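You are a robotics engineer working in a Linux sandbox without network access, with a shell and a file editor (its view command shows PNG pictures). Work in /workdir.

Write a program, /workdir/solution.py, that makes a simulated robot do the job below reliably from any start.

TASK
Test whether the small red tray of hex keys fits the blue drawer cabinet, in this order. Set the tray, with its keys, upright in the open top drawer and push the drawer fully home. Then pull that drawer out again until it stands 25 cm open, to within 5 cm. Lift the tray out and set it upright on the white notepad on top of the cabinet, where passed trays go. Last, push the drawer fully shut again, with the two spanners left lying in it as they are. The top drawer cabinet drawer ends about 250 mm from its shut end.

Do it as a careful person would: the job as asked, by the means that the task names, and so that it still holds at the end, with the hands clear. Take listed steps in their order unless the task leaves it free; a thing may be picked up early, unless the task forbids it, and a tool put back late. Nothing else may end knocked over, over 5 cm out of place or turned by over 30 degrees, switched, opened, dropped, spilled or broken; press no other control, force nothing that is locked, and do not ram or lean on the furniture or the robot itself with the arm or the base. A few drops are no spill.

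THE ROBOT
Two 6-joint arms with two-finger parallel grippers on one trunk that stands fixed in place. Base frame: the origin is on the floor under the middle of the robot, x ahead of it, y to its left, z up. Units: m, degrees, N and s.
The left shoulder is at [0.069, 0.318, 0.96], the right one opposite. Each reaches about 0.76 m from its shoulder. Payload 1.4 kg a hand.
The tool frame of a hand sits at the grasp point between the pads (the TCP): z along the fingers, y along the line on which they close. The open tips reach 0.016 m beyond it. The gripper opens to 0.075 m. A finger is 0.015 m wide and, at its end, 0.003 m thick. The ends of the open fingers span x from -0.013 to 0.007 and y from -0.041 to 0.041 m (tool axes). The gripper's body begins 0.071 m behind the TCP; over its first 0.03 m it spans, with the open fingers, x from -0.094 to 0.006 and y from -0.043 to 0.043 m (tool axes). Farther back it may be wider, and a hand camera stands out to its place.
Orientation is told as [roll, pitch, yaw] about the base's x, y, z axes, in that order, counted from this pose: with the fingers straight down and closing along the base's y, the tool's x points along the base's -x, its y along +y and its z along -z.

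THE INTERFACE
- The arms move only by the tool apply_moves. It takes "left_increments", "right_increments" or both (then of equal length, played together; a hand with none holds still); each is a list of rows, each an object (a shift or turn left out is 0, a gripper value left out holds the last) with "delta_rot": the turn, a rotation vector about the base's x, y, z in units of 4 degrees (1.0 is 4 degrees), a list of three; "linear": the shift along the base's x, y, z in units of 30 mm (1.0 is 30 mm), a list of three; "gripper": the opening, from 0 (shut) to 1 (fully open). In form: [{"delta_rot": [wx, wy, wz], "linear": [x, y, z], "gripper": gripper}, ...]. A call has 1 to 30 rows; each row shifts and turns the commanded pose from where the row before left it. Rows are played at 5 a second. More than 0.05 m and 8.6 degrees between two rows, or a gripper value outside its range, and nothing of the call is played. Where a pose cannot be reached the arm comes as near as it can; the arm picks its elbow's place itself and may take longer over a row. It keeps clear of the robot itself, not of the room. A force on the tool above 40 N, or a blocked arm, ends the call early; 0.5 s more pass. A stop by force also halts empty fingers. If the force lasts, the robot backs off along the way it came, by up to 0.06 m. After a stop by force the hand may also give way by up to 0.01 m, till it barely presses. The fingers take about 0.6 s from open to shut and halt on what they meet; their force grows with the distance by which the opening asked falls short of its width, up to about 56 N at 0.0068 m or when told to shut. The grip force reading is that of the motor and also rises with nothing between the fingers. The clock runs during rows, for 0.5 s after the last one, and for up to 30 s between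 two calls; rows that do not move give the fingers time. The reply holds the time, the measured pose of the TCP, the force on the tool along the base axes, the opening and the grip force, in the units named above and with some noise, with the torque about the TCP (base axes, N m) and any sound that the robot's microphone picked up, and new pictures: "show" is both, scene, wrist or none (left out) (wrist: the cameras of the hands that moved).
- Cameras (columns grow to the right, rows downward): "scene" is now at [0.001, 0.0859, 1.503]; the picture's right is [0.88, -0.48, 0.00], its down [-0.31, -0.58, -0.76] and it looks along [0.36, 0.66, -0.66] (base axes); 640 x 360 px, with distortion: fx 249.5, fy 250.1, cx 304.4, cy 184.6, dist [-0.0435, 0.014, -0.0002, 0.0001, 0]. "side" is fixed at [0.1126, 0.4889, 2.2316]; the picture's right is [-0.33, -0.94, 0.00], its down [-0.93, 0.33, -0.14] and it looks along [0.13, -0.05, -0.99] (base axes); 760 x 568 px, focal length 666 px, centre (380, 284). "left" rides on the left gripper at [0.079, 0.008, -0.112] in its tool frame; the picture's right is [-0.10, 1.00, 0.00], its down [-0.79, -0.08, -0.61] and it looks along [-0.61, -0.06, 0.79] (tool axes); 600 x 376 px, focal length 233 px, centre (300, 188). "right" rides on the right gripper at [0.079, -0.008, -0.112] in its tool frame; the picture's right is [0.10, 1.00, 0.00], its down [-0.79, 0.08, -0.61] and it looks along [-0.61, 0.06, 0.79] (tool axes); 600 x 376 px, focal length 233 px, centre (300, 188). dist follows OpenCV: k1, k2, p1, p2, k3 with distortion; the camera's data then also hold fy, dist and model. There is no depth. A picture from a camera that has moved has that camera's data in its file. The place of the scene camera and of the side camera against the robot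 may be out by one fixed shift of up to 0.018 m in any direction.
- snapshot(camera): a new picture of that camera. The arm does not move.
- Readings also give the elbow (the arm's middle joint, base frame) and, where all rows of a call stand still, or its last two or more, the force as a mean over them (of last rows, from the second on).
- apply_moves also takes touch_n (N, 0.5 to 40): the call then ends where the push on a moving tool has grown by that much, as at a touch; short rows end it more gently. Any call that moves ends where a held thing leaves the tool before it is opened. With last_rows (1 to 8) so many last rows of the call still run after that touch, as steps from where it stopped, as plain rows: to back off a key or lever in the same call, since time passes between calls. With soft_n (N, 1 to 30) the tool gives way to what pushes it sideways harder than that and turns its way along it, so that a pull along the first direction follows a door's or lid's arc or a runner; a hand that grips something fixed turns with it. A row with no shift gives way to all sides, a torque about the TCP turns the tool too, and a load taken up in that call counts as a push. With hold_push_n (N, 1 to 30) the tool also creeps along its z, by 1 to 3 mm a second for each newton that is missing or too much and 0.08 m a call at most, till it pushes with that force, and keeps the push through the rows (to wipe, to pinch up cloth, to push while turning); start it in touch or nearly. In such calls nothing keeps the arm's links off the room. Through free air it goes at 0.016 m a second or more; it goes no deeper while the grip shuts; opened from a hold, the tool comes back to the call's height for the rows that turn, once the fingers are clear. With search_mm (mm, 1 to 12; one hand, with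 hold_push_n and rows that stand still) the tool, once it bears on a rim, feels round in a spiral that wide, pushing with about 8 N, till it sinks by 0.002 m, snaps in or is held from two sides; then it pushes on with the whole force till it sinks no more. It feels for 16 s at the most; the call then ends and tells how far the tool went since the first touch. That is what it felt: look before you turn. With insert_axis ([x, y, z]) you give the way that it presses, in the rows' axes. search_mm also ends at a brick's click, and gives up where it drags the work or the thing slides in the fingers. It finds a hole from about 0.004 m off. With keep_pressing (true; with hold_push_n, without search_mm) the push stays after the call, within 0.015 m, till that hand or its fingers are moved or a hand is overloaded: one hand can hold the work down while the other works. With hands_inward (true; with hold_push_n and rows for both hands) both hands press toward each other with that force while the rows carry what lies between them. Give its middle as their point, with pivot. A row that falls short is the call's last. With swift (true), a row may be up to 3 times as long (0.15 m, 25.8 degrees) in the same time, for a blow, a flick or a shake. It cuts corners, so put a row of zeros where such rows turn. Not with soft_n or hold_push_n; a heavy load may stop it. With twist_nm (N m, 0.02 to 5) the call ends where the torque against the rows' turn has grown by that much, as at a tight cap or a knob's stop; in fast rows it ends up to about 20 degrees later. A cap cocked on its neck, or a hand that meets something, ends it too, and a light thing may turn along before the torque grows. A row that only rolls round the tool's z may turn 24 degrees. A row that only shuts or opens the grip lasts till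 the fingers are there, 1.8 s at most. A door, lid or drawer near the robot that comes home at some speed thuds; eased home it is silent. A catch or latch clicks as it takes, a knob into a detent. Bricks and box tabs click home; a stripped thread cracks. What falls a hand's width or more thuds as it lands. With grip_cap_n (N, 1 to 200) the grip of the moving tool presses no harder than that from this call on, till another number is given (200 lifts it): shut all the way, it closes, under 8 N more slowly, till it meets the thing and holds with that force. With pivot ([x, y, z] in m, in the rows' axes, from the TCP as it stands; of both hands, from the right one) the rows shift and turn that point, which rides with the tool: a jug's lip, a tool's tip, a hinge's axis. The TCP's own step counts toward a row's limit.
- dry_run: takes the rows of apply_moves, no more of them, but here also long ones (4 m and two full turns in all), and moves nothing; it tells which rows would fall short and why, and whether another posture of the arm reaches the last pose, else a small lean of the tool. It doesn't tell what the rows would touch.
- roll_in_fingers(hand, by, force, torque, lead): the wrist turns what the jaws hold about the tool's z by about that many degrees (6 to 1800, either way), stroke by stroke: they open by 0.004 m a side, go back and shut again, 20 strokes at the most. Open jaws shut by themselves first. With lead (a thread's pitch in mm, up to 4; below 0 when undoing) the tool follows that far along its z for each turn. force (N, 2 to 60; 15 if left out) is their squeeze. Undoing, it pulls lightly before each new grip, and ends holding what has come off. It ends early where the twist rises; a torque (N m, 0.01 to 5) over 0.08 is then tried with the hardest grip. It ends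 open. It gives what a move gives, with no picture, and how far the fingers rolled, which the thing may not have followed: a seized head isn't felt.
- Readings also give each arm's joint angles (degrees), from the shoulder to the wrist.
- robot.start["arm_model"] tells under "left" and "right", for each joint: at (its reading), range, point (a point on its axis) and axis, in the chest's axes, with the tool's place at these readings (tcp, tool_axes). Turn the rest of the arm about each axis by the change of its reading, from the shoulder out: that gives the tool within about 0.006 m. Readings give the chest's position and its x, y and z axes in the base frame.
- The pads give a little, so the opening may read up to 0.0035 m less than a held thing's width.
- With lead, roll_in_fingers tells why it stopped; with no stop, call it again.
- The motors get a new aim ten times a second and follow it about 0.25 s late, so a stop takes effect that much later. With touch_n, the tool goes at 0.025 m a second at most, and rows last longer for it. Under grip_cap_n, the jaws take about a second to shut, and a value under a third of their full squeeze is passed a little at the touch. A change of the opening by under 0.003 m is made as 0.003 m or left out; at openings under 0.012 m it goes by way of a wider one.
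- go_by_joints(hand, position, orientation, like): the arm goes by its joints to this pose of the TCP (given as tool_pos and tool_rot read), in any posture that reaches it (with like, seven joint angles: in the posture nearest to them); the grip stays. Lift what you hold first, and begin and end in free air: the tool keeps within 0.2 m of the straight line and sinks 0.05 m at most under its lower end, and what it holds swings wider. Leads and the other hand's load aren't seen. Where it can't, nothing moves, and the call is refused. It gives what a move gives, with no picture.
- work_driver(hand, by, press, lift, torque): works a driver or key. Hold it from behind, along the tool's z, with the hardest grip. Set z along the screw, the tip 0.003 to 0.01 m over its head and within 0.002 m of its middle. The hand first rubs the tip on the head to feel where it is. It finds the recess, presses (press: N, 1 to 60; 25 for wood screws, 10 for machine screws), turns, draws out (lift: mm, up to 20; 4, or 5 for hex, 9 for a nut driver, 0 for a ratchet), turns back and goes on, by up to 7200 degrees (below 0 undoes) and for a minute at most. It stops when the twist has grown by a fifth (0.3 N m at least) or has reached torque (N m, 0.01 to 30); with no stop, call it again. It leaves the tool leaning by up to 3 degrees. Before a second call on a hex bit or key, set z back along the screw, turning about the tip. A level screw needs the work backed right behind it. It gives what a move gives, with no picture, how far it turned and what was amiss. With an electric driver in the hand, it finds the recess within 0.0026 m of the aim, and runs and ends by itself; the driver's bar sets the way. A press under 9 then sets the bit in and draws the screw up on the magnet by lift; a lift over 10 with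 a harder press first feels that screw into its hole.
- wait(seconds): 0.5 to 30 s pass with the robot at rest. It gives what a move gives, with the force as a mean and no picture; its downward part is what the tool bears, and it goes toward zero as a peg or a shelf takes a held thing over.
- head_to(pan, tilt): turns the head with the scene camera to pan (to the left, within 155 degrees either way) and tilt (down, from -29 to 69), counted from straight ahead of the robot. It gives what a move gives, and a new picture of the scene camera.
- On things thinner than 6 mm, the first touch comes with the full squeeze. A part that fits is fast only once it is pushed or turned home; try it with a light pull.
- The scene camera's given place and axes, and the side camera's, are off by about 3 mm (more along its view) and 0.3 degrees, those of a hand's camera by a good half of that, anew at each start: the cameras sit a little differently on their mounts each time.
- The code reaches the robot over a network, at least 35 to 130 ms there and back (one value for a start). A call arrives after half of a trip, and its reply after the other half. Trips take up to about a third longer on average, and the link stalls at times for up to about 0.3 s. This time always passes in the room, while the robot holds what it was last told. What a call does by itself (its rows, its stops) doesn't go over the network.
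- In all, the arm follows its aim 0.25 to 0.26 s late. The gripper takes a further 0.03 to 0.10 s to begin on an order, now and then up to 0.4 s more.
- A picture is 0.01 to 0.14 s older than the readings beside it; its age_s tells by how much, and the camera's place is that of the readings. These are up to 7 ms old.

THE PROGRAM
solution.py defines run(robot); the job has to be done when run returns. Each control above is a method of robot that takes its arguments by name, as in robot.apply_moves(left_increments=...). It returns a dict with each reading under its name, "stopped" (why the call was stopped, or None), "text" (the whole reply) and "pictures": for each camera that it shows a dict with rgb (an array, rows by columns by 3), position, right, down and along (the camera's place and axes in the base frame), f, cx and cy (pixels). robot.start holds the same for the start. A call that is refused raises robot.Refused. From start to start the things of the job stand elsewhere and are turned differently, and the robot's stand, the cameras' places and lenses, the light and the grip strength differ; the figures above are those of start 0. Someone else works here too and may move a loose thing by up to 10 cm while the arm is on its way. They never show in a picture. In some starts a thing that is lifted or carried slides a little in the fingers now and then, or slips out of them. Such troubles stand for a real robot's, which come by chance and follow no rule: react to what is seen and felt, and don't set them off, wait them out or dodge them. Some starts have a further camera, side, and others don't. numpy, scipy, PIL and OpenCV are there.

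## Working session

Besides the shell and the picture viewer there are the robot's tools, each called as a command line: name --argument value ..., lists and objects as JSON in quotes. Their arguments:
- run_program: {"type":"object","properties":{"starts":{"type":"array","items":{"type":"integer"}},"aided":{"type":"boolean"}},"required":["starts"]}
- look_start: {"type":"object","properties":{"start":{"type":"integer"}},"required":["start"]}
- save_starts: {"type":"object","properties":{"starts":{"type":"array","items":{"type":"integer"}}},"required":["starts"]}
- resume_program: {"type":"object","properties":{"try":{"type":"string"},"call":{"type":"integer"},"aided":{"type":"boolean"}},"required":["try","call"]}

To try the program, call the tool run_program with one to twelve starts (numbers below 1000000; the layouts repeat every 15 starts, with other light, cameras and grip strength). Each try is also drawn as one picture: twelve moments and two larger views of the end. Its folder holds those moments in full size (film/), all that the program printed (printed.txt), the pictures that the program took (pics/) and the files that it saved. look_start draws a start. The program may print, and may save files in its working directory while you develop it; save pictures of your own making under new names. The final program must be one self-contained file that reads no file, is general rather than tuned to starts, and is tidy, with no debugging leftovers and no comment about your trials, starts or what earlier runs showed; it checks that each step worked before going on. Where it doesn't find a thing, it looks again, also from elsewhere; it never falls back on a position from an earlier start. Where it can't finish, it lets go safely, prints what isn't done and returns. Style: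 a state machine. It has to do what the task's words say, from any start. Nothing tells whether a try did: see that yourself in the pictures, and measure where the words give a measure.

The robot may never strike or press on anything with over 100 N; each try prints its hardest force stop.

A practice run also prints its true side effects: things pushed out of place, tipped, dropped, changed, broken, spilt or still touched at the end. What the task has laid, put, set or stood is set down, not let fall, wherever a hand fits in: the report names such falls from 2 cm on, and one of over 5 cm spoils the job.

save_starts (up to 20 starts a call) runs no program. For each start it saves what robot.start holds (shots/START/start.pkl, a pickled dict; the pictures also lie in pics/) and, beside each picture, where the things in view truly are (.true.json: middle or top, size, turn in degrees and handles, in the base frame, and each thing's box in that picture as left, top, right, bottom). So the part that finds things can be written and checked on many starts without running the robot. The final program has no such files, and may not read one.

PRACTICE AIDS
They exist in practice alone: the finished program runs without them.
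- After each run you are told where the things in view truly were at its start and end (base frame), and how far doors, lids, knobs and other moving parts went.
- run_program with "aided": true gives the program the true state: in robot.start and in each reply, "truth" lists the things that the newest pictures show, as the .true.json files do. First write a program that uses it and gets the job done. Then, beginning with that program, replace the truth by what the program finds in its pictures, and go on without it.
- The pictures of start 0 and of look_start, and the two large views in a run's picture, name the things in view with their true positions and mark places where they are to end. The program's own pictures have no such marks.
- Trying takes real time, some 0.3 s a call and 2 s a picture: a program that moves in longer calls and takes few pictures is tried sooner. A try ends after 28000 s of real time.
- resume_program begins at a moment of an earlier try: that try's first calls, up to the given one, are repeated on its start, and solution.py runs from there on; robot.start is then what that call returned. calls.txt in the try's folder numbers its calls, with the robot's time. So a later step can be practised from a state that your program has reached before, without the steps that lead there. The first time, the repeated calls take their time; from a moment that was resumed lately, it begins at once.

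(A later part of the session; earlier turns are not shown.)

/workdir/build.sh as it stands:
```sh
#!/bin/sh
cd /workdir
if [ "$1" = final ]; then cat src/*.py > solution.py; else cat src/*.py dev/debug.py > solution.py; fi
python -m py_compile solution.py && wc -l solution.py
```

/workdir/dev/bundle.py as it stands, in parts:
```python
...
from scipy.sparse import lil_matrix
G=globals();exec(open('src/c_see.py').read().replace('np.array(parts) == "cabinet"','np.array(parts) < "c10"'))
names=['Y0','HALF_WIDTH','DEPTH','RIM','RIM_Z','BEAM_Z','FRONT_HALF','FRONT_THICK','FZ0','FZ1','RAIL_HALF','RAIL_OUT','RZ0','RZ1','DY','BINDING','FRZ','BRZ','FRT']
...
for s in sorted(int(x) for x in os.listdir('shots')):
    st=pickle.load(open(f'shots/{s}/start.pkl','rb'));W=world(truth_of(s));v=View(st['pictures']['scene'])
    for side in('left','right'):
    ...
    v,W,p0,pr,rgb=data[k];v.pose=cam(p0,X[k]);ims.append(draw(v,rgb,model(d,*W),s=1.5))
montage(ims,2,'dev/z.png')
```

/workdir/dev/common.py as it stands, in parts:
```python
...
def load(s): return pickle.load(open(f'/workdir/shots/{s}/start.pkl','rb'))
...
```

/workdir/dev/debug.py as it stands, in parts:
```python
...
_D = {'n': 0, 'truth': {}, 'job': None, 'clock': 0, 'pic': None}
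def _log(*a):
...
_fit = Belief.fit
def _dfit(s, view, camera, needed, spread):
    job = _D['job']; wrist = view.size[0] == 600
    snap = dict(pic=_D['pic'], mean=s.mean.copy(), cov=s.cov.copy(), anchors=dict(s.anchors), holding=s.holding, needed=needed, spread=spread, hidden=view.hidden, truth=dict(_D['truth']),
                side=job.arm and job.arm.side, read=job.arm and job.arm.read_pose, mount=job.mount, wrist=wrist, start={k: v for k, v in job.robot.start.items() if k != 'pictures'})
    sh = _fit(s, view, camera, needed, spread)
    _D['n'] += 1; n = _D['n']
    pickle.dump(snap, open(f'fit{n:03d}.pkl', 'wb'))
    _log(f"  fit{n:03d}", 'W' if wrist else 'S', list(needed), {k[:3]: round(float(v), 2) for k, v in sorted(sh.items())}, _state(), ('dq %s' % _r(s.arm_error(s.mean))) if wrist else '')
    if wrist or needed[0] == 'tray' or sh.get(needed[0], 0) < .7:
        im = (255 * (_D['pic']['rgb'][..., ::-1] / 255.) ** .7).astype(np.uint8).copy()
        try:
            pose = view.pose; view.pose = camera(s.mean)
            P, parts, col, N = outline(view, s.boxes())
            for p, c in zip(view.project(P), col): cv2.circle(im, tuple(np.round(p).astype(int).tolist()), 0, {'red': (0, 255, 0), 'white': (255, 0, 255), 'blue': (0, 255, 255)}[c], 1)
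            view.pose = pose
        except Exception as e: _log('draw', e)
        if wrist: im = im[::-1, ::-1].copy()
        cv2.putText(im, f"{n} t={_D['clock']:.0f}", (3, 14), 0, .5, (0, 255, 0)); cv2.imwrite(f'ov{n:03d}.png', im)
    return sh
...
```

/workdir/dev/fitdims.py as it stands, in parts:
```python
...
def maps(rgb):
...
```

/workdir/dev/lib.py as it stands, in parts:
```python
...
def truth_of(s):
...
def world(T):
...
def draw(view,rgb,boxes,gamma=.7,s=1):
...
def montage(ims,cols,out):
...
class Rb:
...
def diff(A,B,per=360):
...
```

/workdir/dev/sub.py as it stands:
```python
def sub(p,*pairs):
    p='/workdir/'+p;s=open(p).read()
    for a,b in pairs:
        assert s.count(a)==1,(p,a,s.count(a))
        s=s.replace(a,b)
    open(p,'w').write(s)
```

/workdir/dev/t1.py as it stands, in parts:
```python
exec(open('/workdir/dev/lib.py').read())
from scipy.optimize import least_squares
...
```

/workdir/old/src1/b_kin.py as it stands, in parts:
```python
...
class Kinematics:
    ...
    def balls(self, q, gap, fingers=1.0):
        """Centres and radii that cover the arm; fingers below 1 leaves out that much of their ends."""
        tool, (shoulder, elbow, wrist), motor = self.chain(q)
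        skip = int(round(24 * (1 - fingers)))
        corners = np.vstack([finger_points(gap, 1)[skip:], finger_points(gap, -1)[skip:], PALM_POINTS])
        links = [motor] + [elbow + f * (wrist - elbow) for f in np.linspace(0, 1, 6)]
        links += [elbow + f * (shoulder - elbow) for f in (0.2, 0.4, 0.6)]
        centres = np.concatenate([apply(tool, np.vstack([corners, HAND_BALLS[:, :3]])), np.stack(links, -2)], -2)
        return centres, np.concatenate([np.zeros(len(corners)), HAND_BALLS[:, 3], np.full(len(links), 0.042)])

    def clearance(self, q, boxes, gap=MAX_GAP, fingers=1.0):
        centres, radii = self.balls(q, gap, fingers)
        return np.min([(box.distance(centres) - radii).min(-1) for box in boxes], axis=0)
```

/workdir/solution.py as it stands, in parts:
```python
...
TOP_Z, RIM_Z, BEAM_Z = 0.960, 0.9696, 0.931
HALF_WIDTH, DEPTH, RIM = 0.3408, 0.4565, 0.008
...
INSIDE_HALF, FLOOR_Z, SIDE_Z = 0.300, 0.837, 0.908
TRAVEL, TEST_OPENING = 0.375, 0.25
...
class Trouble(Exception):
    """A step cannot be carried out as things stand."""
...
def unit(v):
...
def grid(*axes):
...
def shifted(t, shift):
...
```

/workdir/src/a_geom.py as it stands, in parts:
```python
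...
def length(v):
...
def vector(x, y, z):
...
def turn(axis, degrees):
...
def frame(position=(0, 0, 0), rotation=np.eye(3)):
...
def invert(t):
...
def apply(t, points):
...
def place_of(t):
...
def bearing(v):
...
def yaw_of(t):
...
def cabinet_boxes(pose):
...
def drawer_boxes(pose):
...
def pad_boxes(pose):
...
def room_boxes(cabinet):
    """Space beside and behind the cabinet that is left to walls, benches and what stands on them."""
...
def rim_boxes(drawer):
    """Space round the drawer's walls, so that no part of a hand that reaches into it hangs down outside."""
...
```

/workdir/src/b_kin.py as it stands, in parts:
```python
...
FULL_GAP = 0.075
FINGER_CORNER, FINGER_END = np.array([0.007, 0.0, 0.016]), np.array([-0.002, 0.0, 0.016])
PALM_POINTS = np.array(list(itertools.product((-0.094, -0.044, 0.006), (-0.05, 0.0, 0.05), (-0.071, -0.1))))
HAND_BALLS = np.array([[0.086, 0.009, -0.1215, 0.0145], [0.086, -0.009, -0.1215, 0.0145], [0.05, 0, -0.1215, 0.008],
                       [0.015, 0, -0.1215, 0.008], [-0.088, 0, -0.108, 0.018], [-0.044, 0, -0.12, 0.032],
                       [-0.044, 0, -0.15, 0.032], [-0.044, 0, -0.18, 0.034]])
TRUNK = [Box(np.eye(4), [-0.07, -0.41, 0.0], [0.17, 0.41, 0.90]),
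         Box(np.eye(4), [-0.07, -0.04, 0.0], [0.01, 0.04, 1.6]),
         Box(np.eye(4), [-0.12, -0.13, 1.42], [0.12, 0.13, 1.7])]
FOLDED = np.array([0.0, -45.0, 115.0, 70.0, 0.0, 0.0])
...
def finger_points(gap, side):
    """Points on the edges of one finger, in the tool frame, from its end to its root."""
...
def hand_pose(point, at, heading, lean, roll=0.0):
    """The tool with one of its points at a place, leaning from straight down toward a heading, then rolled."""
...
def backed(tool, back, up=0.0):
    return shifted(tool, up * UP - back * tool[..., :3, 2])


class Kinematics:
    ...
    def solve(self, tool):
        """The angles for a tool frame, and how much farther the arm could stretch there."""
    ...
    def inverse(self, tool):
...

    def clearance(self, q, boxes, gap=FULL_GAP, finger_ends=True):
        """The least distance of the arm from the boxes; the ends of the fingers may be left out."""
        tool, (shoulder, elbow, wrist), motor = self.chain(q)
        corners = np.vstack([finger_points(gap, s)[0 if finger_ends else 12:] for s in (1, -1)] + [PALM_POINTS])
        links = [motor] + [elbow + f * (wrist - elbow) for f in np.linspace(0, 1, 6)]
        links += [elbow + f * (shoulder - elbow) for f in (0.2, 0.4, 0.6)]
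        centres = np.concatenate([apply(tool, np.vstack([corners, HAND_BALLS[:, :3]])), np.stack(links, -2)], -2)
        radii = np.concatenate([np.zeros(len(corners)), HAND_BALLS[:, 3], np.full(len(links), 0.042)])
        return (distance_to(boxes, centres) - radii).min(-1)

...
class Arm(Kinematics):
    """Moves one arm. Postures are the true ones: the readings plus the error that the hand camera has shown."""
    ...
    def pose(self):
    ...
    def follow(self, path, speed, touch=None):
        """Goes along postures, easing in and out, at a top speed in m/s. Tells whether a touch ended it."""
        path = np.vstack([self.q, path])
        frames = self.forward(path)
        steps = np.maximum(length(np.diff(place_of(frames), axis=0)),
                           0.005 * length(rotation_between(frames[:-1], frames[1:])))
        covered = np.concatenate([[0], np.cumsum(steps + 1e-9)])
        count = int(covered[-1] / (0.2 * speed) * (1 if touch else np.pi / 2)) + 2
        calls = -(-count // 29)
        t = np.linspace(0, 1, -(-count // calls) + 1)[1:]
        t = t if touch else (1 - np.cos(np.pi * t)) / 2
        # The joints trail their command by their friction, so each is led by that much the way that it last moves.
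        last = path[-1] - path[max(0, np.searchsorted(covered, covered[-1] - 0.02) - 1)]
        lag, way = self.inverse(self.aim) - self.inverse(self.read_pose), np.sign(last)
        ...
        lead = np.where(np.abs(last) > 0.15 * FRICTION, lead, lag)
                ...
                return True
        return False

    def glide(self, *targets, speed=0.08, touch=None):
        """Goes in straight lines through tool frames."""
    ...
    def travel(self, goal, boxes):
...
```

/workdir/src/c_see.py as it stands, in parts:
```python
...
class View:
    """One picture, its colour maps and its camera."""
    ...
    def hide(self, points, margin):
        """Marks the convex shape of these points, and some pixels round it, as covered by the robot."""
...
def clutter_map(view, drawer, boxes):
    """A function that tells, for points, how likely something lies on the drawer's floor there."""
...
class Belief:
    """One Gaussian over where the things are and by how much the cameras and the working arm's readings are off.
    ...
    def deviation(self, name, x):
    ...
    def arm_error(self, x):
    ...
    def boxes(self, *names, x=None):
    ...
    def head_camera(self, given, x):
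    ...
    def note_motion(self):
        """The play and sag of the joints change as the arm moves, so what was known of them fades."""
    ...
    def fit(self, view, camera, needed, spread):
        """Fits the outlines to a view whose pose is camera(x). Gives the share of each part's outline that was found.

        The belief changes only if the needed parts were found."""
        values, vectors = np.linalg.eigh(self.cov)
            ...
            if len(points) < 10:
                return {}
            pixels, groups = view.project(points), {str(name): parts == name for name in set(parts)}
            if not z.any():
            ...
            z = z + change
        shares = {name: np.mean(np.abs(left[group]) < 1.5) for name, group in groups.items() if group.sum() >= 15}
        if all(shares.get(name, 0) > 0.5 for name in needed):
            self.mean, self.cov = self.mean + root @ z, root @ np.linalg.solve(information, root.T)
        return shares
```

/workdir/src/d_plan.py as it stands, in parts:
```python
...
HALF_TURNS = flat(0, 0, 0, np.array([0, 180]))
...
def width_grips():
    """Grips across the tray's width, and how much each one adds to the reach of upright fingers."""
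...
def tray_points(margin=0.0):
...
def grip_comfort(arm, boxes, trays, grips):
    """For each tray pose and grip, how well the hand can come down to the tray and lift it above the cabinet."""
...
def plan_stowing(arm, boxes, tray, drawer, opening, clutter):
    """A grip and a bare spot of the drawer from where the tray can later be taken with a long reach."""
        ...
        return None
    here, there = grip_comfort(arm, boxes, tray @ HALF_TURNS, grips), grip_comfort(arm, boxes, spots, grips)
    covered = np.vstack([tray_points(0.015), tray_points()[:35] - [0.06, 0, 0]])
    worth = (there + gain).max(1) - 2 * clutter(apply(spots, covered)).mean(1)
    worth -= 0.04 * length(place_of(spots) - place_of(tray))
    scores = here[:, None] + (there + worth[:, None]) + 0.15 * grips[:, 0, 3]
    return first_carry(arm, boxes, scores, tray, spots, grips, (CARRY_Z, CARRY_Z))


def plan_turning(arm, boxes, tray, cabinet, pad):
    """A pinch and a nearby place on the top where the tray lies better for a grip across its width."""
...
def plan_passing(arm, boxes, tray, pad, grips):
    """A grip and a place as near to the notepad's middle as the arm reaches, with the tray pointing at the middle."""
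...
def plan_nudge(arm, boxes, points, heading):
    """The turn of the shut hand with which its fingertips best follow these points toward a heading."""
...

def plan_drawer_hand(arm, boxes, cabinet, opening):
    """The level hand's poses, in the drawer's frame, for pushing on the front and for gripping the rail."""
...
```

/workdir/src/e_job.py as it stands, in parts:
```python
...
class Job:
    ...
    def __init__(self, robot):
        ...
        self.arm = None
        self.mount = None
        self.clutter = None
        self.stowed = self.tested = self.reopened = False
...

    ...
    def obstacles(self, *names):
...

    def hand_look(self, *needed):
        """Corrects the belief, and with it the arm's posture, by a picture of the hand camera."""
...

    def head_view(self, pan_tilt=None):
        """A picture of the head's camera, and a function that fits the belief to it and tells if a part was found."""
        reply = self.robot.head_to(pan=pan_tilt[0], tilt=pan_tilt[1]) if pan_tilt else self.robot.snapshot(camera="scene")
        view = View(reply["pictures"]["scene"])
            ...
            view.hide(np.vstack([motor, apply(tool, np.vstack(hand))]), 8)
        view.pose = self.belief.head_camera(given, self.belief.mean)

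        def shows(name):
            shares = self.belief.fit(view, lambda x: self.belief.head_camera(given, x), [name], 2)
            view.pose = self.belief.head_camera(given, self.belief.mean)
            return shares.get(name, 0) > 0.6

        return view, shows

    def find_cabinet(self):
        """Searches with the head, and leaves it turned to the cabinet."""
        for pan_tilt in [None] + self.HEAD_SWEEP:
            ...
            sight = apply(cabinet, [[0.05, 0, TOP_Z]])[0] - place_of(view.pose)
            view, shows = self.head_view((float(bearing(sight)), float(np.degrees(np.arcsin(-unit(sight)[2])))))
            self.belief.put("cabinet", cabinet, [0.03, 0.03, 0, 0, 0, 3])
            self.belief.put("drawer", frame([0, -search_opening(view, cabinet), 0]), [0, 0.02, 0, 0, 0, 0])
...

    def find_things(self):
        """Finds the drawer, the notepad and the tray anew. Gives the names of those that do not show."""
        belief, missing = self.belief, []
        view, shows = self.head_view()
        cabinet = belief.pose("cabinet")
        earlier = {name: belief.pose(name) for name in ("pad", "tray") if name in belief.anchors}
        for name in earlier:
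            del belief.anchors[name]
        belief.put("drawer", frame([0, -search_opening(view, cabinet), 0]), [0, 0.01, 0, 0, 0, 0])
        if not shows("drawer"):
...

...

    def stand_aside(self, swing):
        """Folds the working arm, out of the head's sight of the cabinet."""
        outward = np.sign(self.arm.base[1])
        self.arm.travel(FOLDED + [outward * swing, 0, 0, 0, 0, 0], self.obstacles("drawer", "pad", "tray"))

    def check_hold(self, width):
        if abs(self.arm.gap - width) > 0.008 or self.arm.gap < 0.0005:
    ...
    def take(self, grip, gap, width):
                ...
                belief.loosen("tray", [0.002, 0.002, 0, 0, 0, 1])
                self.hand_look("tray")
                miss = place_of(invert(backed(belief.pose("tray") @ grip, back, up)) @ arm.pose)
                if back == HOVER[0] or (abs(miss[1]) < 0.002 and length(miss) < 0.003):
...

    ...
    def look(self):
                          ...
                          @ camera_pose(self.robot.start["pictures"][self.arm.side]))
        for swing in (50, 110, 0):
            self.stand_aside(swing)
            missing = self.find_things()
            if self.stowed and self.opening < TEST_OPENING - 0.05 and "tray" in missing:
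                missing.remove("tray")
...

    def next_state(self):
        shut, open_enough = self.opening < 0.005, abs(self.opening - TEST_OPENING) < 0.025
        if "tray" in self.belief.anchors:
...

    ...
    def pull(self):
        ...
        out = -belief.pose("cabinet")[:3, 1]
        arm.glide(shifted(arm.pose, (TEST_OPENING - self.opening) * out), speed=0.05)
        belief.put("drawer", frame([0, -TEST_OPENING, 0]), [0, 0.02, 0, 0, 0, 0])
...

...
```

run_program --starts '[0,2,3,4,7,9]' --aided true

```text
start 0: the program ran to its end; ended at 27 s after 11 calls; force stops 0; side effects: none; picture: runs/008_start0/film.png
truly, at the start (base frame, m): hex key tray middle [0.434, 0.687, 0.969], turned -45.0 degrees; top drawer cabinet drawer inside top [0.218, 0.784, 0.837], turned -45.0 degrees; top drawer cabinet drawer middle [0.152, 0.718, 0.863], slid to 0.25 (shut 0.0, open 0.375); notepad middle [0.301, 0.895, 0.964], turned -91.0 degrees; adjustable spanner middle [0.079, 0.744, 0.845], turned -57.0 degrees; spanner middle [0.247, 0.82, 0.841], turned -13.0 degrees; 6 mm hex key middle [0.433, 0.683, 0.967], turned -45.0 degrees; 5 mm hex key middle [0.435, 0.693, 0.966], turned -45.0 degrees; 4 mm hex key middle [0.436, 0.703, 0.966], turned -45.0 degrees; second drawer cabinet drawer middle [0.329, 0.895, 0.755], slid to 0.0 (shut 0.0, open 0.375); third drawer cabinet drawer middle [0.329, 0.895, 0.647], slid to 0.0 (shut 0.0, open 0.375); paint brush middle [0.615, 0.544, 0.868], turned 45.0 degrees
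truly, at the end (base frame, m): hex key tray middle [0.434, 0.687, 0.969], turned -45.0 degrees; top drawer cabinet drawer inside top [0.218, 0.784, 0.837], turned -45.0 degrees; top drawer cabinet drawer middle [0.152, 0.718, 0.863], slid to 0.25 (shut 0.0, open 0.375); notepad middle [0.301, 0.895, 0.964], turned -91.0 degrees; adjustable spanner middle [0.079, 0.744, 0.845], turned -57.0 degrees
truly, parts that move: top drawer cabinet drawer slides from 0 (shut) to 375 (open) mm: 250 at the start, 250 to 250 on the way, 250 at the end; second drawer cabinet drawer slides from 0 (shut) to 375 (open) mm: 0 at the start, 0 to 0 on the way, 0 at the end; third drawer cabinet drawer slides from 0 (shut) to 375 (open) mm: 0 at the start, 0 to 0 on the way, 0 at the end

start 2: the program ran to its end; ended at 24 s after 9 calls; force stops 0; side effects: none; picture: runs/008_start2/film.png
truly, at the start (base frame, m): hex key tray middle [0.519, -0.385, 0.969], turned -135.0 degrees; top drawer cabinet drawer inside top [0.608, -0.113, 0.837], turned -135.0 degrees; top drawer cabinet drawer middle [0.541, -0.046, 0.863], slid to 0.2499 (shut 0.0, open 0.375); notepad middle [0.697, -0.243, 0.964], turned 101.0 degrees; 6 mm hex key middle [0.514, -0.384, 0.967], turned -135.0 degrees; 5 mm hex key middle [0.525, -0.385, 0.966], turned -135.0 degrees; 4 mm hex key middle [0.535, -0.387, 0.966], turned -135.0 degrees; paint brush middle [0.368, -0.509, 0.868], turned -45.0 degrees; adjustable spanner middle [0.567, 0.026, 0.845], turned -147.0 degrees; blank flange middle [0.269, -0.58, 0.871], turned -135.0 degrees; spanner middle [0.643, -0.141, 0.841], turned -103.0 degrees; grease tin middle [0.141, -0.636, 0.877], turned -135.0 degrees; second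 drawer cabinet drawer middle [0.718, -0.223, 0.755], slid to 0.0 (shut 0.0, open 0.375)
truly, at the end (base frame, m): hex key tray middle [0.519, -0.385, 0.969], turned -135.0 degrees; top drawer cabinet drawer inside top [0.608, -0.113, 0.837], turned -135.0 degrees; top drawer cabinet drawer middle [0.541, -0.046, 0.863], slid to 0.2499 (shut 0.0, open 0.375); notepad middle [0.697, -0.243, 0.964], turned 101.0 degrees; blank flange middle [0.269, -0.58, 0.871], turned -135.0 degrees; grease tin middle [0.141, -0.636, 0.877], turned -135.0 degrees; paint brush middle [0.368, -0.509, 0.868], turned -45.0 degrees; 6 mm hex key middle [0.514, -0.384, 0.967], turned -135.0 degrees; 5 mm hex key middle [0.525, -0.385, 0.966], turned -135.0 degrees; bronze bush middle [0.021, -0.7, 0.87], turned -135.0 degrees; 4 mm hex key middle [0.535, -0.387, 0.966], turned -135.0 degrees; bronze bush middle [0.064, -0.742, 0.87], turned -135.0 degrees; bronze bush middle [0.106, -0.785, 0.87], turned -135.0 degrees
truly, parts that move: top drawer cabinet drawer slides from 0 (shut) to 375 (open) mm: 249.9 at the start, 249.9 to 249.9 on the way, 249.9 at the end; second drawer cabinet drawer slides from 0 (shut) to 375 (open) mm: 0 at the start, 0 to 0 on the way, 0 at the end

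start 3: the program ran to its end; ended at 22 s after 9 calls; force stops 0; side effects: none; picture: runs/008_start3/film.png
truly, at the start (base frame, m): hex key tray middle [0.563, -0.346, 0.969], turned -135.0 degrees; top drawer cabinet drawer inside top [0.643, -0.148, 0.837], turned -135.0 degrees; top drawer cabinet drawer middle [0.577, -0.082, 0.863], slid to 0.25 (shut 0.0, open 0.375); notepad middle [0.82, -0.293, 0.964], turned 174.0 degrees; blank flange middle [0.304, -0.615, 0.871], turned -135.0 degrees; grease tin middle [0.177, -0.672, 0.877], turned -135.0 degrees; paint brush middle [0.403, -0.544, 0.868], turned -45.0 degrees; bronze bush middle [0.057, -0.735, 0.87], turned -135.0 degrees; bronze bush middle [0.099, -0.778, 0.87], turned -135.0 degrees; 6 mm hex key middle [0.558, -0.346, 0.967], turned -135.0 degrees; 5 mm hex key middle [0.569, -0.347, 0.966], turned -135.0 degrees; adjustable spanner middle [0.603, -0.009, 0.845], turned -147.0 degrees; 4 mm hex key middle [0.579, -0.349, 0.966], turned -135.0 degrees; measuring jug middle [0.361, -0.884, 0.932], turned 65.0 degrees; oil can middle [0.523, -0.792, 0.953], turned -125.0 degrees
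truly, at the end (base frame, m): hex key tray middle [0.563, -0.346, 0.969], turned -135.0 degrees; top drawer cabinet drawer inside top [0.643, -0.148, 0.837], turned -135.0 degrees; top drawer cabinet drawer middle [0.577, -0.082, 0.863], slid to 0.25 (shut 0.0, open 0.375); notepad middle [0.82, -0.293, 0.964], turned 174.0 degrees; blank flange middle [0.304, -0.615, 0.871], turned -135.0 degrees; grease tin middle [0.177, -0.672, 0.877], turned -135.0 degrees; paint brush middle [0.403, -0.544, 0.868], turned -45.0 degrees; bronze bush middle [0.057, -0.735, 0.87], turned -135.0 degrees; 6 mm hex key middle [0.558, -0.346, 0.967], turned -135.0 degrees; 5 mm hex key middle [0.569, -0.347, 0.966], turned -135.0 degrees; bronze bush middle [0.099, -0.778, 0.87], turned -135.0 degrees; 4 mm hex key middle [0.579, -0.349, 0.966], turned -135.0 degrees
truly, parts that move: top drawer cabinet drawer slides from 0 (shut) to 375 (open) mm: 250 at the start, 250 to 250 on the way, 250 at the end

start 4: the program ran to its end; ended at 23 s after 9 calls; force stops 0; side effects: none; picture: runs/008_start4/film.png
truly, at the start (base frame, m): hex key tray middle [0.638, -0.433, 0.969], turned -135.0 degrees; top drawer cabinet drawer inside top [0.643, -0.077, 0.837], turned -135.0 degrees; top drawer cabinet drawer middle [0.577, -0.011, 0.863], slid to 0.25 (shut 0.0, open 0.375); notepad middle [0.772, -0.332, 0.964], turned -37.0 degrees; paint brush middle [0.403, -0.474, 0.868], turned -45.0 degrees; blank flange middle [0.304, -0.544, 0.871], turned -135.0 degrees; adjustable spanner middle [0.603, 0.062, 0.845], turned -147.0 degrees; grease tin middle [0.177, -0.601, 0.877], turned -135.0 degrees; 6 mm hex key middle [0.633, -0.432, 0.967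], turned -135.0 degrees; 5 mm hex key middle [0.644, -0.433, 0.966], turned -135.0 degrees; 4 mm hex key middle [0.654, -0.435, 0.966], turned -135.0 degrees; spanner middle [0.678, -0.105, 0.841], turned -103.0 degrees
truly, at the end (base frame, m): hex key tray middle [0.638, -0.433, 0.969], turned -135.0 degrees; top drawer cabinet drawer inside top [0.643, -0.077, 0.837], turned -135.0 degrees; top drawer cabinet drawer middle [0.577, -0.011, 0.863], slid to 0.25 (shut 0.0, open 0.375); notepad middle [0.772, -0.332, 0.964], turned -37.0 degrees; grease tin middle [0.177, -0.601, 0.877], turned -135.0 degrees; blank flange middle [0.304, -0.544, 0.871], turned -135.0 degrees; paint brush middle [0.403, -0.474, 0.868], turned -45.0 degrees; bronze bush middle [0.057, -0.665, 0.87], turned -135.0 degrees; bronze bush middle [0.099, -0.707, 0.87], turned -135.0 degrees; bronze bush middle [0.141, -0.75, 0.87], turned -135.0 degrees
truly, parts that move: top drawer cabinet drawer slides from 0 (shut) to 375 (open) mm: 250 at the start, 250 to 250 on the way, 250 at the end

start 7: the program ran to its end; ended at 23 s after 9 calls; force stops 0; side effects: none; picture: runs/008_start7/film.png
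truly, at the start (base frame, m): hex key tray middle [0.631, -0.426, 0.969], turned -135.0 degrees; top drawer cabinet drawer inside top [0.713, -0.148, 0.837], turned -135.0 degrees; top drawer cabinet drawer middle [0.647, -0.082, 0.863], slid to 0.25 (shut 0.0, open 0.375); notepad middle [0.782, -0.256, 0.964], turned 54.0 degrees; paint brush middle [0.474, -0.544, 0.868], turned -45.0 degrees; blank flange middle [0.375, -0.615, 0.871], turned -135.0 degrees; 6 mm hex key middle [0.627, -0.426, 0.967], turned -135.0 degrees; 5 mm hex key middle [0.637, -0.427, 0.966], turned -135.0 degrees; 4 mm hex key middle [0.647, -0.429, 0.966], turned -135.0 degrees; grease tin middle [0.247, -0.672, 0.877], turned -135.0 degrees; adjustable spanner middle [0.673, -0.009, 0.845], turned -147.0 degrees
truly, at the end (base frame, m): hex key tray middle [0.631, -0.426, 0.969], turned -135.0 degrees; top drawer cabinet drawer inside top [0.713, -0.148, 0.837], turned -135.0 degrees; top drawer cabinet drawer middle [0.647, -0.082, 0.863], slid to 0.25 (shut 0.0, open 0.375); notepad middle [0.782, -0.256, 0.964], turned 54.0 degrees; grease tin middle [0.247, -0.672, 0.877], turned -135.0 degrees; blank flange middle [0.375, -0.615, 0.871], turned -135.0 degrees; bronze bush middle [0.127, -0.735, 0.87], turned -135.0 degrees; paint brush middle [0.474, -0.544, 0.868], turned -45.0 degrees; bronze bush middle [0.17, -0.778, 0.87], turned -135.0 degrees; bronze bush middle [0.212, -0.82, 0.87], turned -135.0 degrees
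truly, parts that move: top drawer cabinet drawer slides from 0 (shut) to 375 (open) mm: 250 at the start, 250 to 250 on the way, 250 at the end

start 9: the program ran to its end; ended at 29 s after 11 calls; force stops 0; side effects: none; picture: runs/008_start9/film.png
truly, at the start (base frame, m): hex key tray middle [0.345, -0.801, 0.969], turned 180.0 degrees; top drawer cabinet drawer inside top [0.6, -0.609, 0.837], turned -180.0 degrees; top drawer cabinet drawer middle [0.6, -0.516, 0.863], slid to 0.25 (shut 0.0, open 0.375); notepad middle [0.624, -0.814, 0.964], turned 151.0 degrees; adjustable spanner middle [0.67, -0.482, 0.845], turned 168.0 degrees
truly, at the end (base frame, m): hex key tray middle [0.345, -0.801, 0.969], turned 180.0 degrees; top drawer cabinet drawer inside top [0.6, -0.609, 0.837], turned -180.0 degrees; top drawer cabinet drawer middle [0.6, -0.516, 0.863], slid to 0.25 (shut 0.0, open 0.375); notepad middle [0.624, -0.814, 0.964], turned 151.0 degrees; grease tin middle [-0.1, -0.65, 0.877], turned -180.0 degrees; blank flange middle [0.03, -0.7, 0.871], turned -180.0 degrees; bronze bush middle [-0.23, -0.61, 0.87], turned -180.0 degrees; paint brush middle [0.15, -0.72, 0.868], turned -90.0 degrees; bronze bush middle [-0.23, -0.67, 0.87], turned -180.0 degrees; bronze bush middle [-0.23, -0.73, 0.87], turned -180.0 degrees
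truly, parts that move: top drawer cabinet drawer slides from 0 (shut) to 375 (open) mm: 250 at the start, 250 to 250 on the way, 250 at the end
```

```bash
cd /workdir && cat > dev/t_plan.py <<'E'
exec(open('/workdir/dev/lib.py').read())
np.set_printoptions(precision=3,suppress=True,linewidth=220)
def gd(g):
    z=g[:3,2];p=apply(g,[FINGER_CORNER])[0];return f'({abs(p[0]):.3f} L{np.degrees(np.arccos(-z[2])):.0f})'
ims=[];maps={}
for s in [0,2,3,4,7,9]:
    f=pickle.load(open(f'runs/008_start{s}/parked.pkl','rb'));b=Belief();b.mean,b.cov,b.anchors=f['mean'],f['cov'],f['anchors']
    v=View(f['pic']);v.pose=b.head_camera(v.pose,b.mean);D=b.pose('drawer')
    cl=clutter_map(v,D,b.boxes('cabinet','drawer'));maps[s]=(cl,D)
    C,tray,pad=world(truth_of(s));c=b.pose('cabinet')
    print(s,'tray',diff(invert(c)@b.pose('tray'),invert(C)@tray,180).round(1),'pad',diff(invert(c)@b.pose('pad'),invert(C)@pad).round(1),'open',-(invert(c)@D)[1,3].round(4))
X,Y=np.meshgrid(np.arange(-.3,.3,.002),np.arange(.26,0,-.002))
for s in [int(a) for a in sys.argv[1:]] or [0,1,2,3,4,5,6,7,8,9,10,11,12,14]:
    st=pickle.load(open(f'shots/{s}/start.pkl','rb'));C,tray,pad=world(truth_of(s));t0=time.time()
    a=min((Arm(Rb(st),k) for k in('left','right')),key=lambda a:length(a.base-place_of(tray)))
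    a.error=np.array([0,.7,0,1.5,0,0])
    D=C@frame([0,-.25,0]);fixed=cabinet_boxes(C)+room_boxes(C)+TRUNK+pad_boxes(pad);boxes=fixed+drawer_boxes(D)+rim_boxes(D)
    loc=lambda T:np.r_[place_of(invert(C)@T)[:2],round(yaw_of(invert(C)@T))]
    cl,D0=maps.get(s,maps[4]);clutter=lambda P:cl(apply(D0@invert(D),P))
    out=f'{s:2d} D{length((place_of(pad)-a.base)[:2]):.3f} '
    p=plan_stowing(a,boxes,tray,D,.25,clutter)
    if p is None:
        p=plan_turning(a,boxes,tray,C,pad)
        if p is None: print(out,'NO TURN');continue
        out+=f'TURN {gd(p[0])} {loc(tray)}->{loc(p[1])} ';tray=p[1]
        p=plan_stowing(a,boxes,tray,D,.25,clutter)
    if p is None: print(out,'NO STOW');continue
    out+=f'stow {gd(p[0])} {loc(p[1])} '
    im=cv2.cvtColor(np.uint8(np.clip(clutter(apply(D,vector(X,Y,0).reshape(-1,3))).reshape(X.shape)*400,0,255)),cv2.COLOR_GRAY2BGR)
    for q in apply(invert(D)@p[1],tray_points()): cv2.circle(im,(int((q[0]+.3)/.002),int((.26-q[1])/.002)),1,(0,0,255))
    cv2.putText(im,str(s),(3,14),0,.5,(0,255,0));ims.append(im)
    p=plan_passing(a,boxes,p[1],pad,width_grips()[0])
    if p is None: print(out,'NO PASS');continue
    short=length((place_of(p[1])-place_of(pad))[:2]);out+=f'pass {gd(p[0])} short {short:.3f} '
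    hd=bearing((p[1]@p[0])[:3,2]);e=turn(2,hd)[:,0]
    R=plan_nudge(a,boxes,np.array([place_of(p[1])-e*.07+[0,0,.003],place_of(pad)-e*.06+[0,0,.019]]),hd)
    out+='nudge '+('NONE' if R is None else gd(frame(rotation=R)))
    print(out,'%.1fs'%(time.time()-t0))
montage(ims,4,'dev/z.png')
E
python dev/t_plan.py
```

```text
0 tray [ 0.6 -0.4  0.   0.1] pad [-2.1  0.6  0.   0.6] open 0.3104
2 tray [ 0.9  0.7 -0.  -0.1] pad [-2.3  0.4 -0.   0.1] open 0.2499
3 tray [ 1.4  0.6  0.  -0. ] pad [-2.2 -0.2 -0.   0.4] open 0.2498
4 tray [-0.2  0.7 -0.  -0.1] pad [2.8 0.4 0.  0.1] open 0.2498
7 tray [ 0.3  2.4 -0.  -0.4] pad [ 1.1  0.1 -0.   0.5] open 0.2499
9 tray [ 0.3  0.6 -0.   0.9] pad [-2.9 -0.2  0.  -0.4] open 0.2503
 0 D0.642 TURN (0.058 L43) [0.221 0.055 0.   ]->[ 0.221  0.083 45.   ] stow (0.000 L50) [  0.105  -0.085 150.   ] pass (0.000 L50) short 0.000 nudge (0.002 L45) 30.5s
 1 D0.715 stow (0.000 L50) [  0.045  -0.07  -10.   ] pass (0.040 L50) short 0.036 nudge (0.013 L52) 8.5s
 2 D0.639 stow (0.000 L43) [  0.045  -0.07  -10.   ] pass (0.022 L50) short 0.000 nudge (0.010 L45) 11.5s
 3 D0.760 stow (0.000 L43) [  0.045  -0.07  -10.   ] pass (0.040 L50) short 0.080 nudge (0.013 L58) 9.4s
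 4 D0.713 TURN (0.058 L43) [0.255 0.219 0.   ]->[  0.241   0.177 -15.   ] stow (0.000 L50) [  0.045  -0.07  -10.   ] pass (0.040 L50) short 0.032 nudge (0.011 L45) 17.8s
 5 D0.724 stow (0.000 L43) [  0.045  -0.07  -10.   ] pass (0.040 L50) short 0.044 nudge (0.011 L52) 8.4s
 6 D0.760 stow (0.000 L50) [  0.045  -0.07  -10.   ] pass (0.040 L50) short 0.080 nudge (0.014 L58) 9.7s
 7 D0.723 TURN (0.058 L50) [0.255 0.109 0.   ]->[  0.241   0.095 -15.   ] stow (0.022 L50) [ 0.045 -0.085  0.   ] pass (0.040 L50) short 0.044 nudge (0.012 L52) 12.6s
 8 D0.665 stow (0.000 L43) [  0.045  -0.07  -10.   ] pass (0.040 L50) short 0.000 nudge (0.010 L45) 9.3s
 9 D0.763 TURN (0.058 L43) [0.255 0.163 0.   ]->[  0.235   0.143 -15.   ] stow (0.000 L50) [  0.045  -0.07  -10.   ] pass (0.040 L50) short 0.084 nudge (0.009 L58) 18.5s
10 D0.651 stow (0.000 L50) [  0.045  -0.07  -10.   ] pass (0.040 L50) short 0.000 nudge (0.010 L45) 9.7s
11 D0.700 TURN (0.058 L43) [0.255 0.175 0.   ]->[0.255 0.147 0.   ] stow (0.000 L50) [  0.045  -0.07  -10.   ] pass (0.040 L50) short 0.020 nudge (0.008 L45) 17.4s
12 D0.721 TURN (0.058 L43) [0.255 0.134 0.   ]->[  0.24    0.148 -15.   ] stow (0.000 L50) [  0.045  -0.07  -10.   ] pass (0.040 L50) short 0.040 nudge (0.011 L52) 21.0s
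14 D0.736 stow (0.022 L50) [  0.045  -0.07  -10.   ] pass (0.040 L50) short 0.056 nudge (0.011 L52) 8.6s
```

View /workdir/dev/z.png

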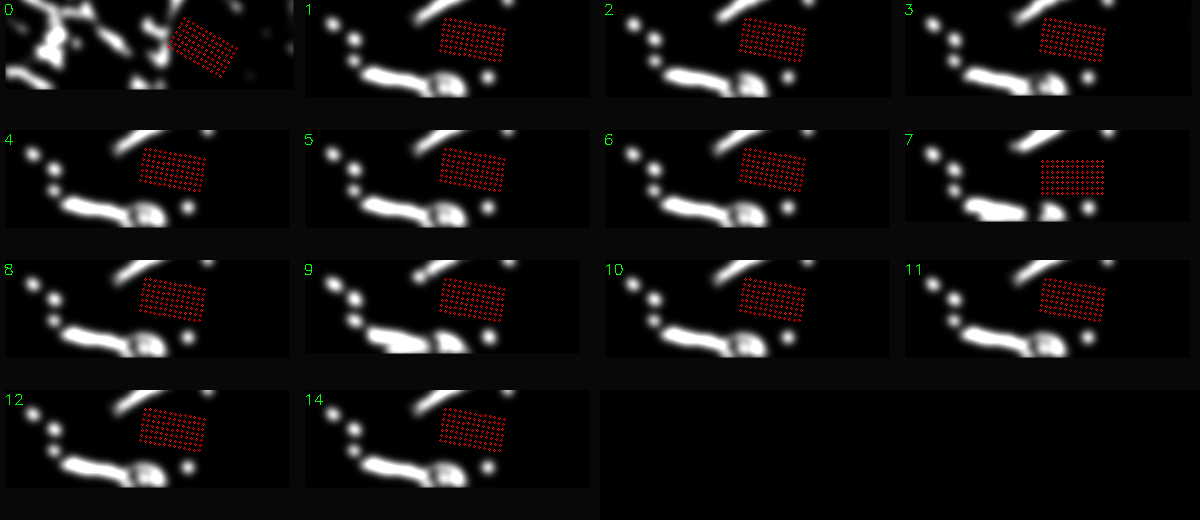

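```bash
cd /workdir && cat > dev/t1.py <<'E'
exec(open('/workdir/dev/lib.py').read())
ims=[]
for s in (0,9):
    f=pickle.load(open(f'runs/008_start{s}/parked.pkl','rb'));b=Belief();b.mean,b.cov,b.anchors=f['mean'],f['cov'],f['anchors']
    v=View(f['pic']);v.pose=b.head_camera(v.pose,b.mean)
    ims.append(draw(v,f['pic']['rgb'],b.boxes()))
    ims.append(cv2.cvtColor(np.uint8(v.blue*255),cv2.COLOR_GRAY2BGR))
montage(ims,2,'dev/z.png')
E
python dev/t1.py
```

```text
(no output)
```

View /workdir/dev/z.png

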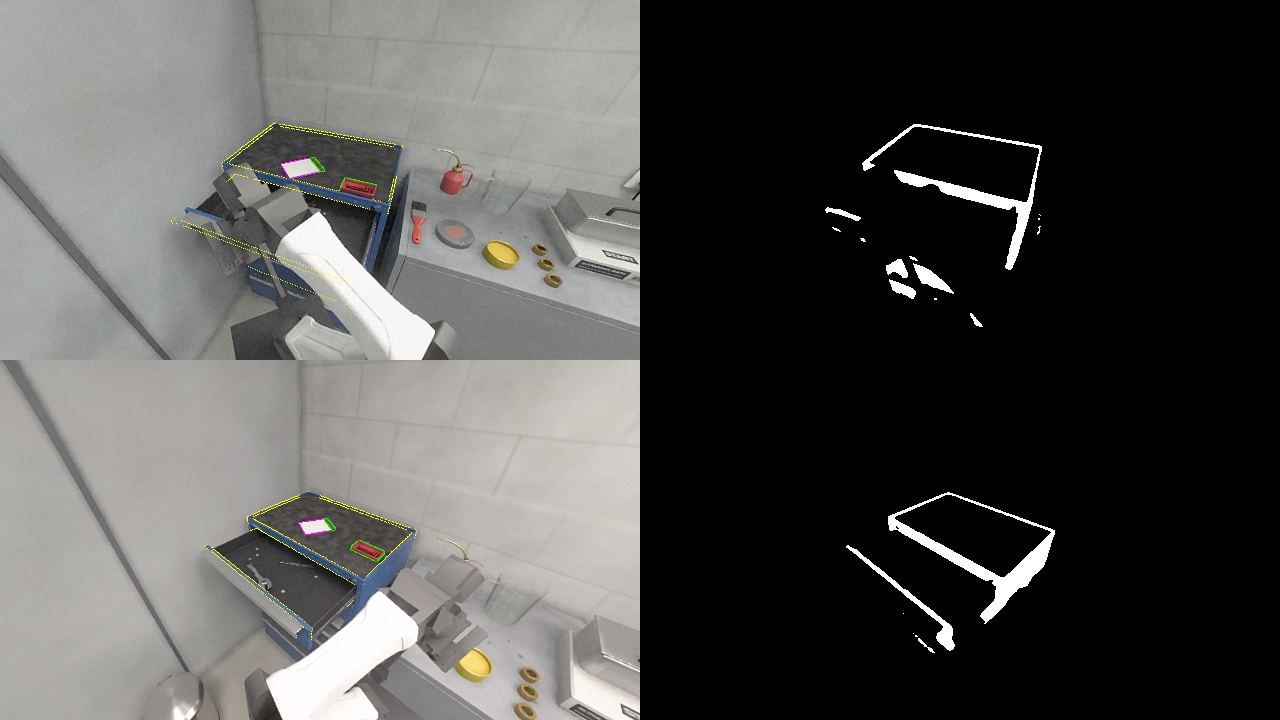

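```bash
cd /workdir && python - <<'E'
exec(open('dev/sub.py').read())
sub('src/b_kin.py',
('''    def clearance(self, q, boxes, gap=FULL_GAP, finger_ends=True):
        """The least distance of the arm from the boxes; the ends of the fingers may be left out."""
''','''    def balls(self, q, gap, finger_ends=True):
        """The centres and radii of balls that stand for the arm; the ends of the fingers may be left out."""
'''),
('''        radii = np.concatenate([np.zeros(len(corners)), HAND_BALLS[:, 3], np.full(len(links), 0.042)])
        return (distance''','''        return centres, np.concatenate([np.zeros(len(corners)), HAND_BALLS[:, 3], np.full(len(links), 0.042)])

    def clearance(self, q, boxes, gap=FULL_GAP, finger_ends=True):
        centres, radii = self.balls(q, gap, finger_ends)
        return (distance'''))
sub('src/d_plan.py',
('''def plan_drawer_hand(''','''def plan_parking(arm, boxes, cabinet, eye):
    """The folded posture in which the arm hides the least of the cabinet's top and drawer from the head."""
    postures = FOLDED + np.outer(np.arange(-130, 131, 10), [1, 0, 0, 0, 0, 0])
    postures = postures[arm.clearance(postures, boxes) > 0.02]
    x, y = grid(np.linspace(-HALF_WIDTH, HALF_WIDTH, 9), np.linspace(-0.3, DEPTH, 9))
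    sights = unit(apply(cabinet, vector(x, y, np.where(y < 0, SIDE_Z, TOP_Z))) - eye)
    centres, radii = arm.balls(postures, FULL_GAP)
    hidden = (length(np.cross((centres - eye)[:, :, None], sights)) < radii[:, None] + 0.03).any(1).mean(1)
    return postures[(hidden + 0.0004 * np.abs(postures[:, 0] - yaw_of(cabinet) - 90)).argmin()]


def plan_drawer_hand('''),
('''    here, there = grip_comfort(arm, boxes, tray @ HALF_TURNS, grips), grip_comfort(arm, boxes, spots, grips)
    covered = np.vstack([tray_points(0.015), tray_points()[:35] - [0.06, 0, 0]])
    worth = (there + gain).max(1) - 2 * clutter(apply(spots, covered)).mean(1)
    worth -= 0.04 * length(place_of(spots) - place_of(tray))
''','''    here = grip_comfort(arm, boxes, tray @ HALF_TURNS, grips)
    if not np.isfinite(here).any():
        return None
    busy = clutter(apply(spots, np.vstack([tray_points(0.015), tray_points()[:35] - [0.06, 0, 0]]))).mean(1)
    spots, busy = spots[busy < busy.min() + 0.03], busy[busy < busy.min() + 0.03]
    there = grip_comfort(arm, boxes, spots, grips)
    worth = (there + gain).max(1) - 2 * busy - 0.04 * length(place_of(spots) - place_of(tray))
'''))
s=open('src/e_job.py').read()
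a=s.index('    def hand_look(');b=s.index('    def head_view(')
s=s[:a]+'''    def hand_view(self):
        """A picture of the hand's camera, and a function that fits the belief to it and tells if parts were found."""
        arm, belief = self.arm, self.belief
        view = View(self.robot.snapshot(camera=arm.side)["pictures"][arm.side])
        tool = view.pose @ invert(self.mount)
        for points in (finger_points(arm.gap, 1), finger_points(arm.gap, -1), PALM_POINTS):
            view.hide(apply(tool, points), 2)
        belief.note_motion()

        def shows(*names):
            spread = 4 + 3 * np.sqrt(np.diag(belief.cov)[belief.slots["offsets"]]).max()
            found = belief.fit(view, lambda x: belief.tool(x) @ self.mount @ belief.deviation("lens", x), names, spread)
            arm.error = belief.arm_error(belief.mean)
            return found

        return view, shows

    def hand_look(self, *names):
        """Corrects the belief, and with it the arm's posture, by the hand's camera, which has to show these parts."""
        if not self.hand_view()[1](*names):
            raise Trouble(f"the hand's camera does not show the {' and the '.join(names)} as expected")

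'''+s[b:]
open('src/e_job.py','w').write(s)
sub('src/e_job.py',
('''        """A picture of the head's camera, and a function that fits the belief to it and tells if a part was found."""
''','''        """The same for the head's camera."""
'''),
('''        view.pose = self.belief.head_camera(given, self.belief.mean)

        def shows(name):
            shares = self.belief.fit(view, lambda x: self.belief.head_camera(given, x), [name], 2)
            view.pose = self.belief.head_camera(given, self.belief.mean)
            return shares.get(name, 0) > 0.6

        return view, shows
''','''        view.pose = self.belief.head_camera(given, self.belief.mean)
        return view, lambda *names: self.belief.fit(view, lambda x: self.belief.head_camera(given, x), names, 2)
'''),
('''        """Searches with the head, and leaves it turned to the cabinet."""''','''        """Searches with the head, and notes how it is turned to face the cabinet."""'''),
('''            view, shows = self.head_view((float(bearing(sight)), float(np.degrees(np.arcsin(-unit(sight)[2])))))
''','''            self.gaze = np.array([bearing(sight), np.degrees(np.arcsin(-unit(sight)[2]))])
            view, shows = self.head_view(self.gaze.tolist())
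            self.eye = place_of(view.pose)
'''),
('''    def find_things(self):
        """Finds the drawer, the notepad and the tray anew. Gives the names of those that do not show."""
        belief, missing = self.belief, []
        view, shows = self.head_view()
        cabinet = belief.pose("cabinet")
        earlier = {name: belief.pose(name) for name in ("pad", "tray") if name in belief.anchors}
        for name in earlier:
            del belief.anchors[name]
''','''    def surveys(self):
        """Views of the cabinet: by the head, by the head turned a little, and by the hand from above."""
        arm, cabinet = self.arm, self.belief.pose("cabinet")
        arm.travel(plan_parking(arm, self.obstacles(), cabinet, self.eye), self.obstacles("drawer", "pad", "tray"))
        for change in ([0, 0], [12, -8]):
            yield self.head_view((self.gaze + change).tolist())
        for side in (0.1, -0.1):
            heading = bearing(apply(cabinet, [[0, side, 0]])[0] - arm.base)
            above = hand_pose(FINGER_END, arm.base + turn(2, heading) @ [0.5, 0, 0.18], heading, 25)
            arm.travel(arm.inverse(above), self.obstacles("drawer", "pad", "tray"))
            yield self.hand_view()

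    def find_things(self, view, shows):
        """Finds the drawer, the notepad and the tray anew. Gives the names of those that do not show."""
        belief, missing = self.belief, []
        earlier = {name: belief.pose(name) for name in ("pad", "tray") if name in belief.anchors}
        for name in earlier:
            del belief.anchors[name]
        shows("cabinet")
        cabinet = belief.pose("cabinet")
'''),
('''    def stand_aside(self, swing):
        """Folds the working arm, out of the head's sight of the cabinet."""
        outward = np.sign(self.arm.base[1])
        self.arm.travel(FOLDED + [outward * swing, 0, 0, 0, 0, 0], self.obstacles("drawer", "pad", "tray"))

''',''),
('''        for swing in (50, 110, 0):
            self.stand_aside(swing)
            missing = self.find_things()
''','''        for view, shows in self.surveys():
            missing = self.find_things(view, shows)
'''),
('''        self.mount = None
''','''        self.mount = self.gaze = self.eye = None
'''),
('''        self.hand_look("tray")
        seen =''','''        self.hand_view()[1]("tray")
        seen ='''),
('''self.opening < 0.005, abs(self.opening - TEST_OPENING) < 0.025''','''self.opening < 0.004, -0.008 < self.opening - TEST_OPENING < 0.035'''),
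('''arm.glide(shifted(arm.pose, (TEST_OPENING - self.opening) * out), speed=0.05)''','''arm.glide(shifted(arm.pose, (TEST_OPENING + 0.012 - self.opening) * out), speed=0.05)'''),
)
sub('src/c_see.py',
('''        """Fits the outlines to a view whose pose is camera(x). Gives the share of each part's outline that was found.

        The belief changes only if the needed parts were found."""''','''        """Fits the outlines to a view whose pose is camera(x), if it shows the needed parts. Tells whether it does."""'''),
('''                return {}
''','''                return False
'''),
('''        shares = {name: np.mean(np.abs(left[group]) < 1.5) for name, group in groups.items() if group.sum() >= 15}
        if all(shares.get(name, 0) > 0.5 for name in needed):
            self.mean, self.cov = self.mean + root @ z, root @ np.linalg.solve(information, root.T)
        return shares
''','''        shares = {name: np.mean(np.abs(left[group]) < 1.5) for name, group in groups.items() if group.sum() >= 15}
        shown = all(shares.get(name, 0) > 0.6 for name in needed)
        if shown:
            self.mean, self.cov = self.mean + root @ z, root @ np.linalg.solve(information, root.T)
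        view.pose = camera(self.mean)
        return shown
'''))
s=open('dev/debug.py').read()
s=s.replace("    sh = _fit(s, view, camera, needed, spread)\n","    ok = _fit(s, view, camera, needed, spread); sh = _D.pop('shares', {})\n").replace("    return sh\n","    return ok\n")
s=s.replace("if wrist or needed[0] == 'tray' or sh.get(needed[0], 0) < .7:","if wrist or needed[0] == 'tray' or sh.get(needed[0], 0) < .7:")
s=s.replace("_log(f\"  fit{n:03d}\"","if wrist or needed[0] == 'tray' or not ok: _log(f\"  fit{n:03d}\"")
open('dev/debug.py','w').write(s)
open('build.sh','w').write('''#!/bin/sh
cd /workdir
if [ "$1" = final ]; then cat src/*.py > solution.py; else cat src/*.py dev/debug.py | sed 's/^        shown = all(shares/        _D["shares"] = shares\\n&/' > solution.py; fi
python -m py_compile solution.py && wc -l solution.py
''')
E
./build.sh; cat > dev/lg.sh <<'E'
#!/bin/sh
# lg.sh RUN [from] [to] [pattern]
grep -v TEXT /workdir/runs/$1*/log.txt | awk -v a=${2:-0} -v b=${3:-99999} '{t=$0; sub(/^\[ */,"",t); t=t+0; if (t>=a && t<=b) print}' | grep -E "${4:-.}" | sed -e 's/\.0\b//g' -e "s/[',]//g" -e 's/stopped in //' -e 's/^\[ */[/' -e 's/   */ /g' | cut -c1-${W:-210}
E
chmod +x dev/lg.sh
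```

```text
1408 solution.py
```

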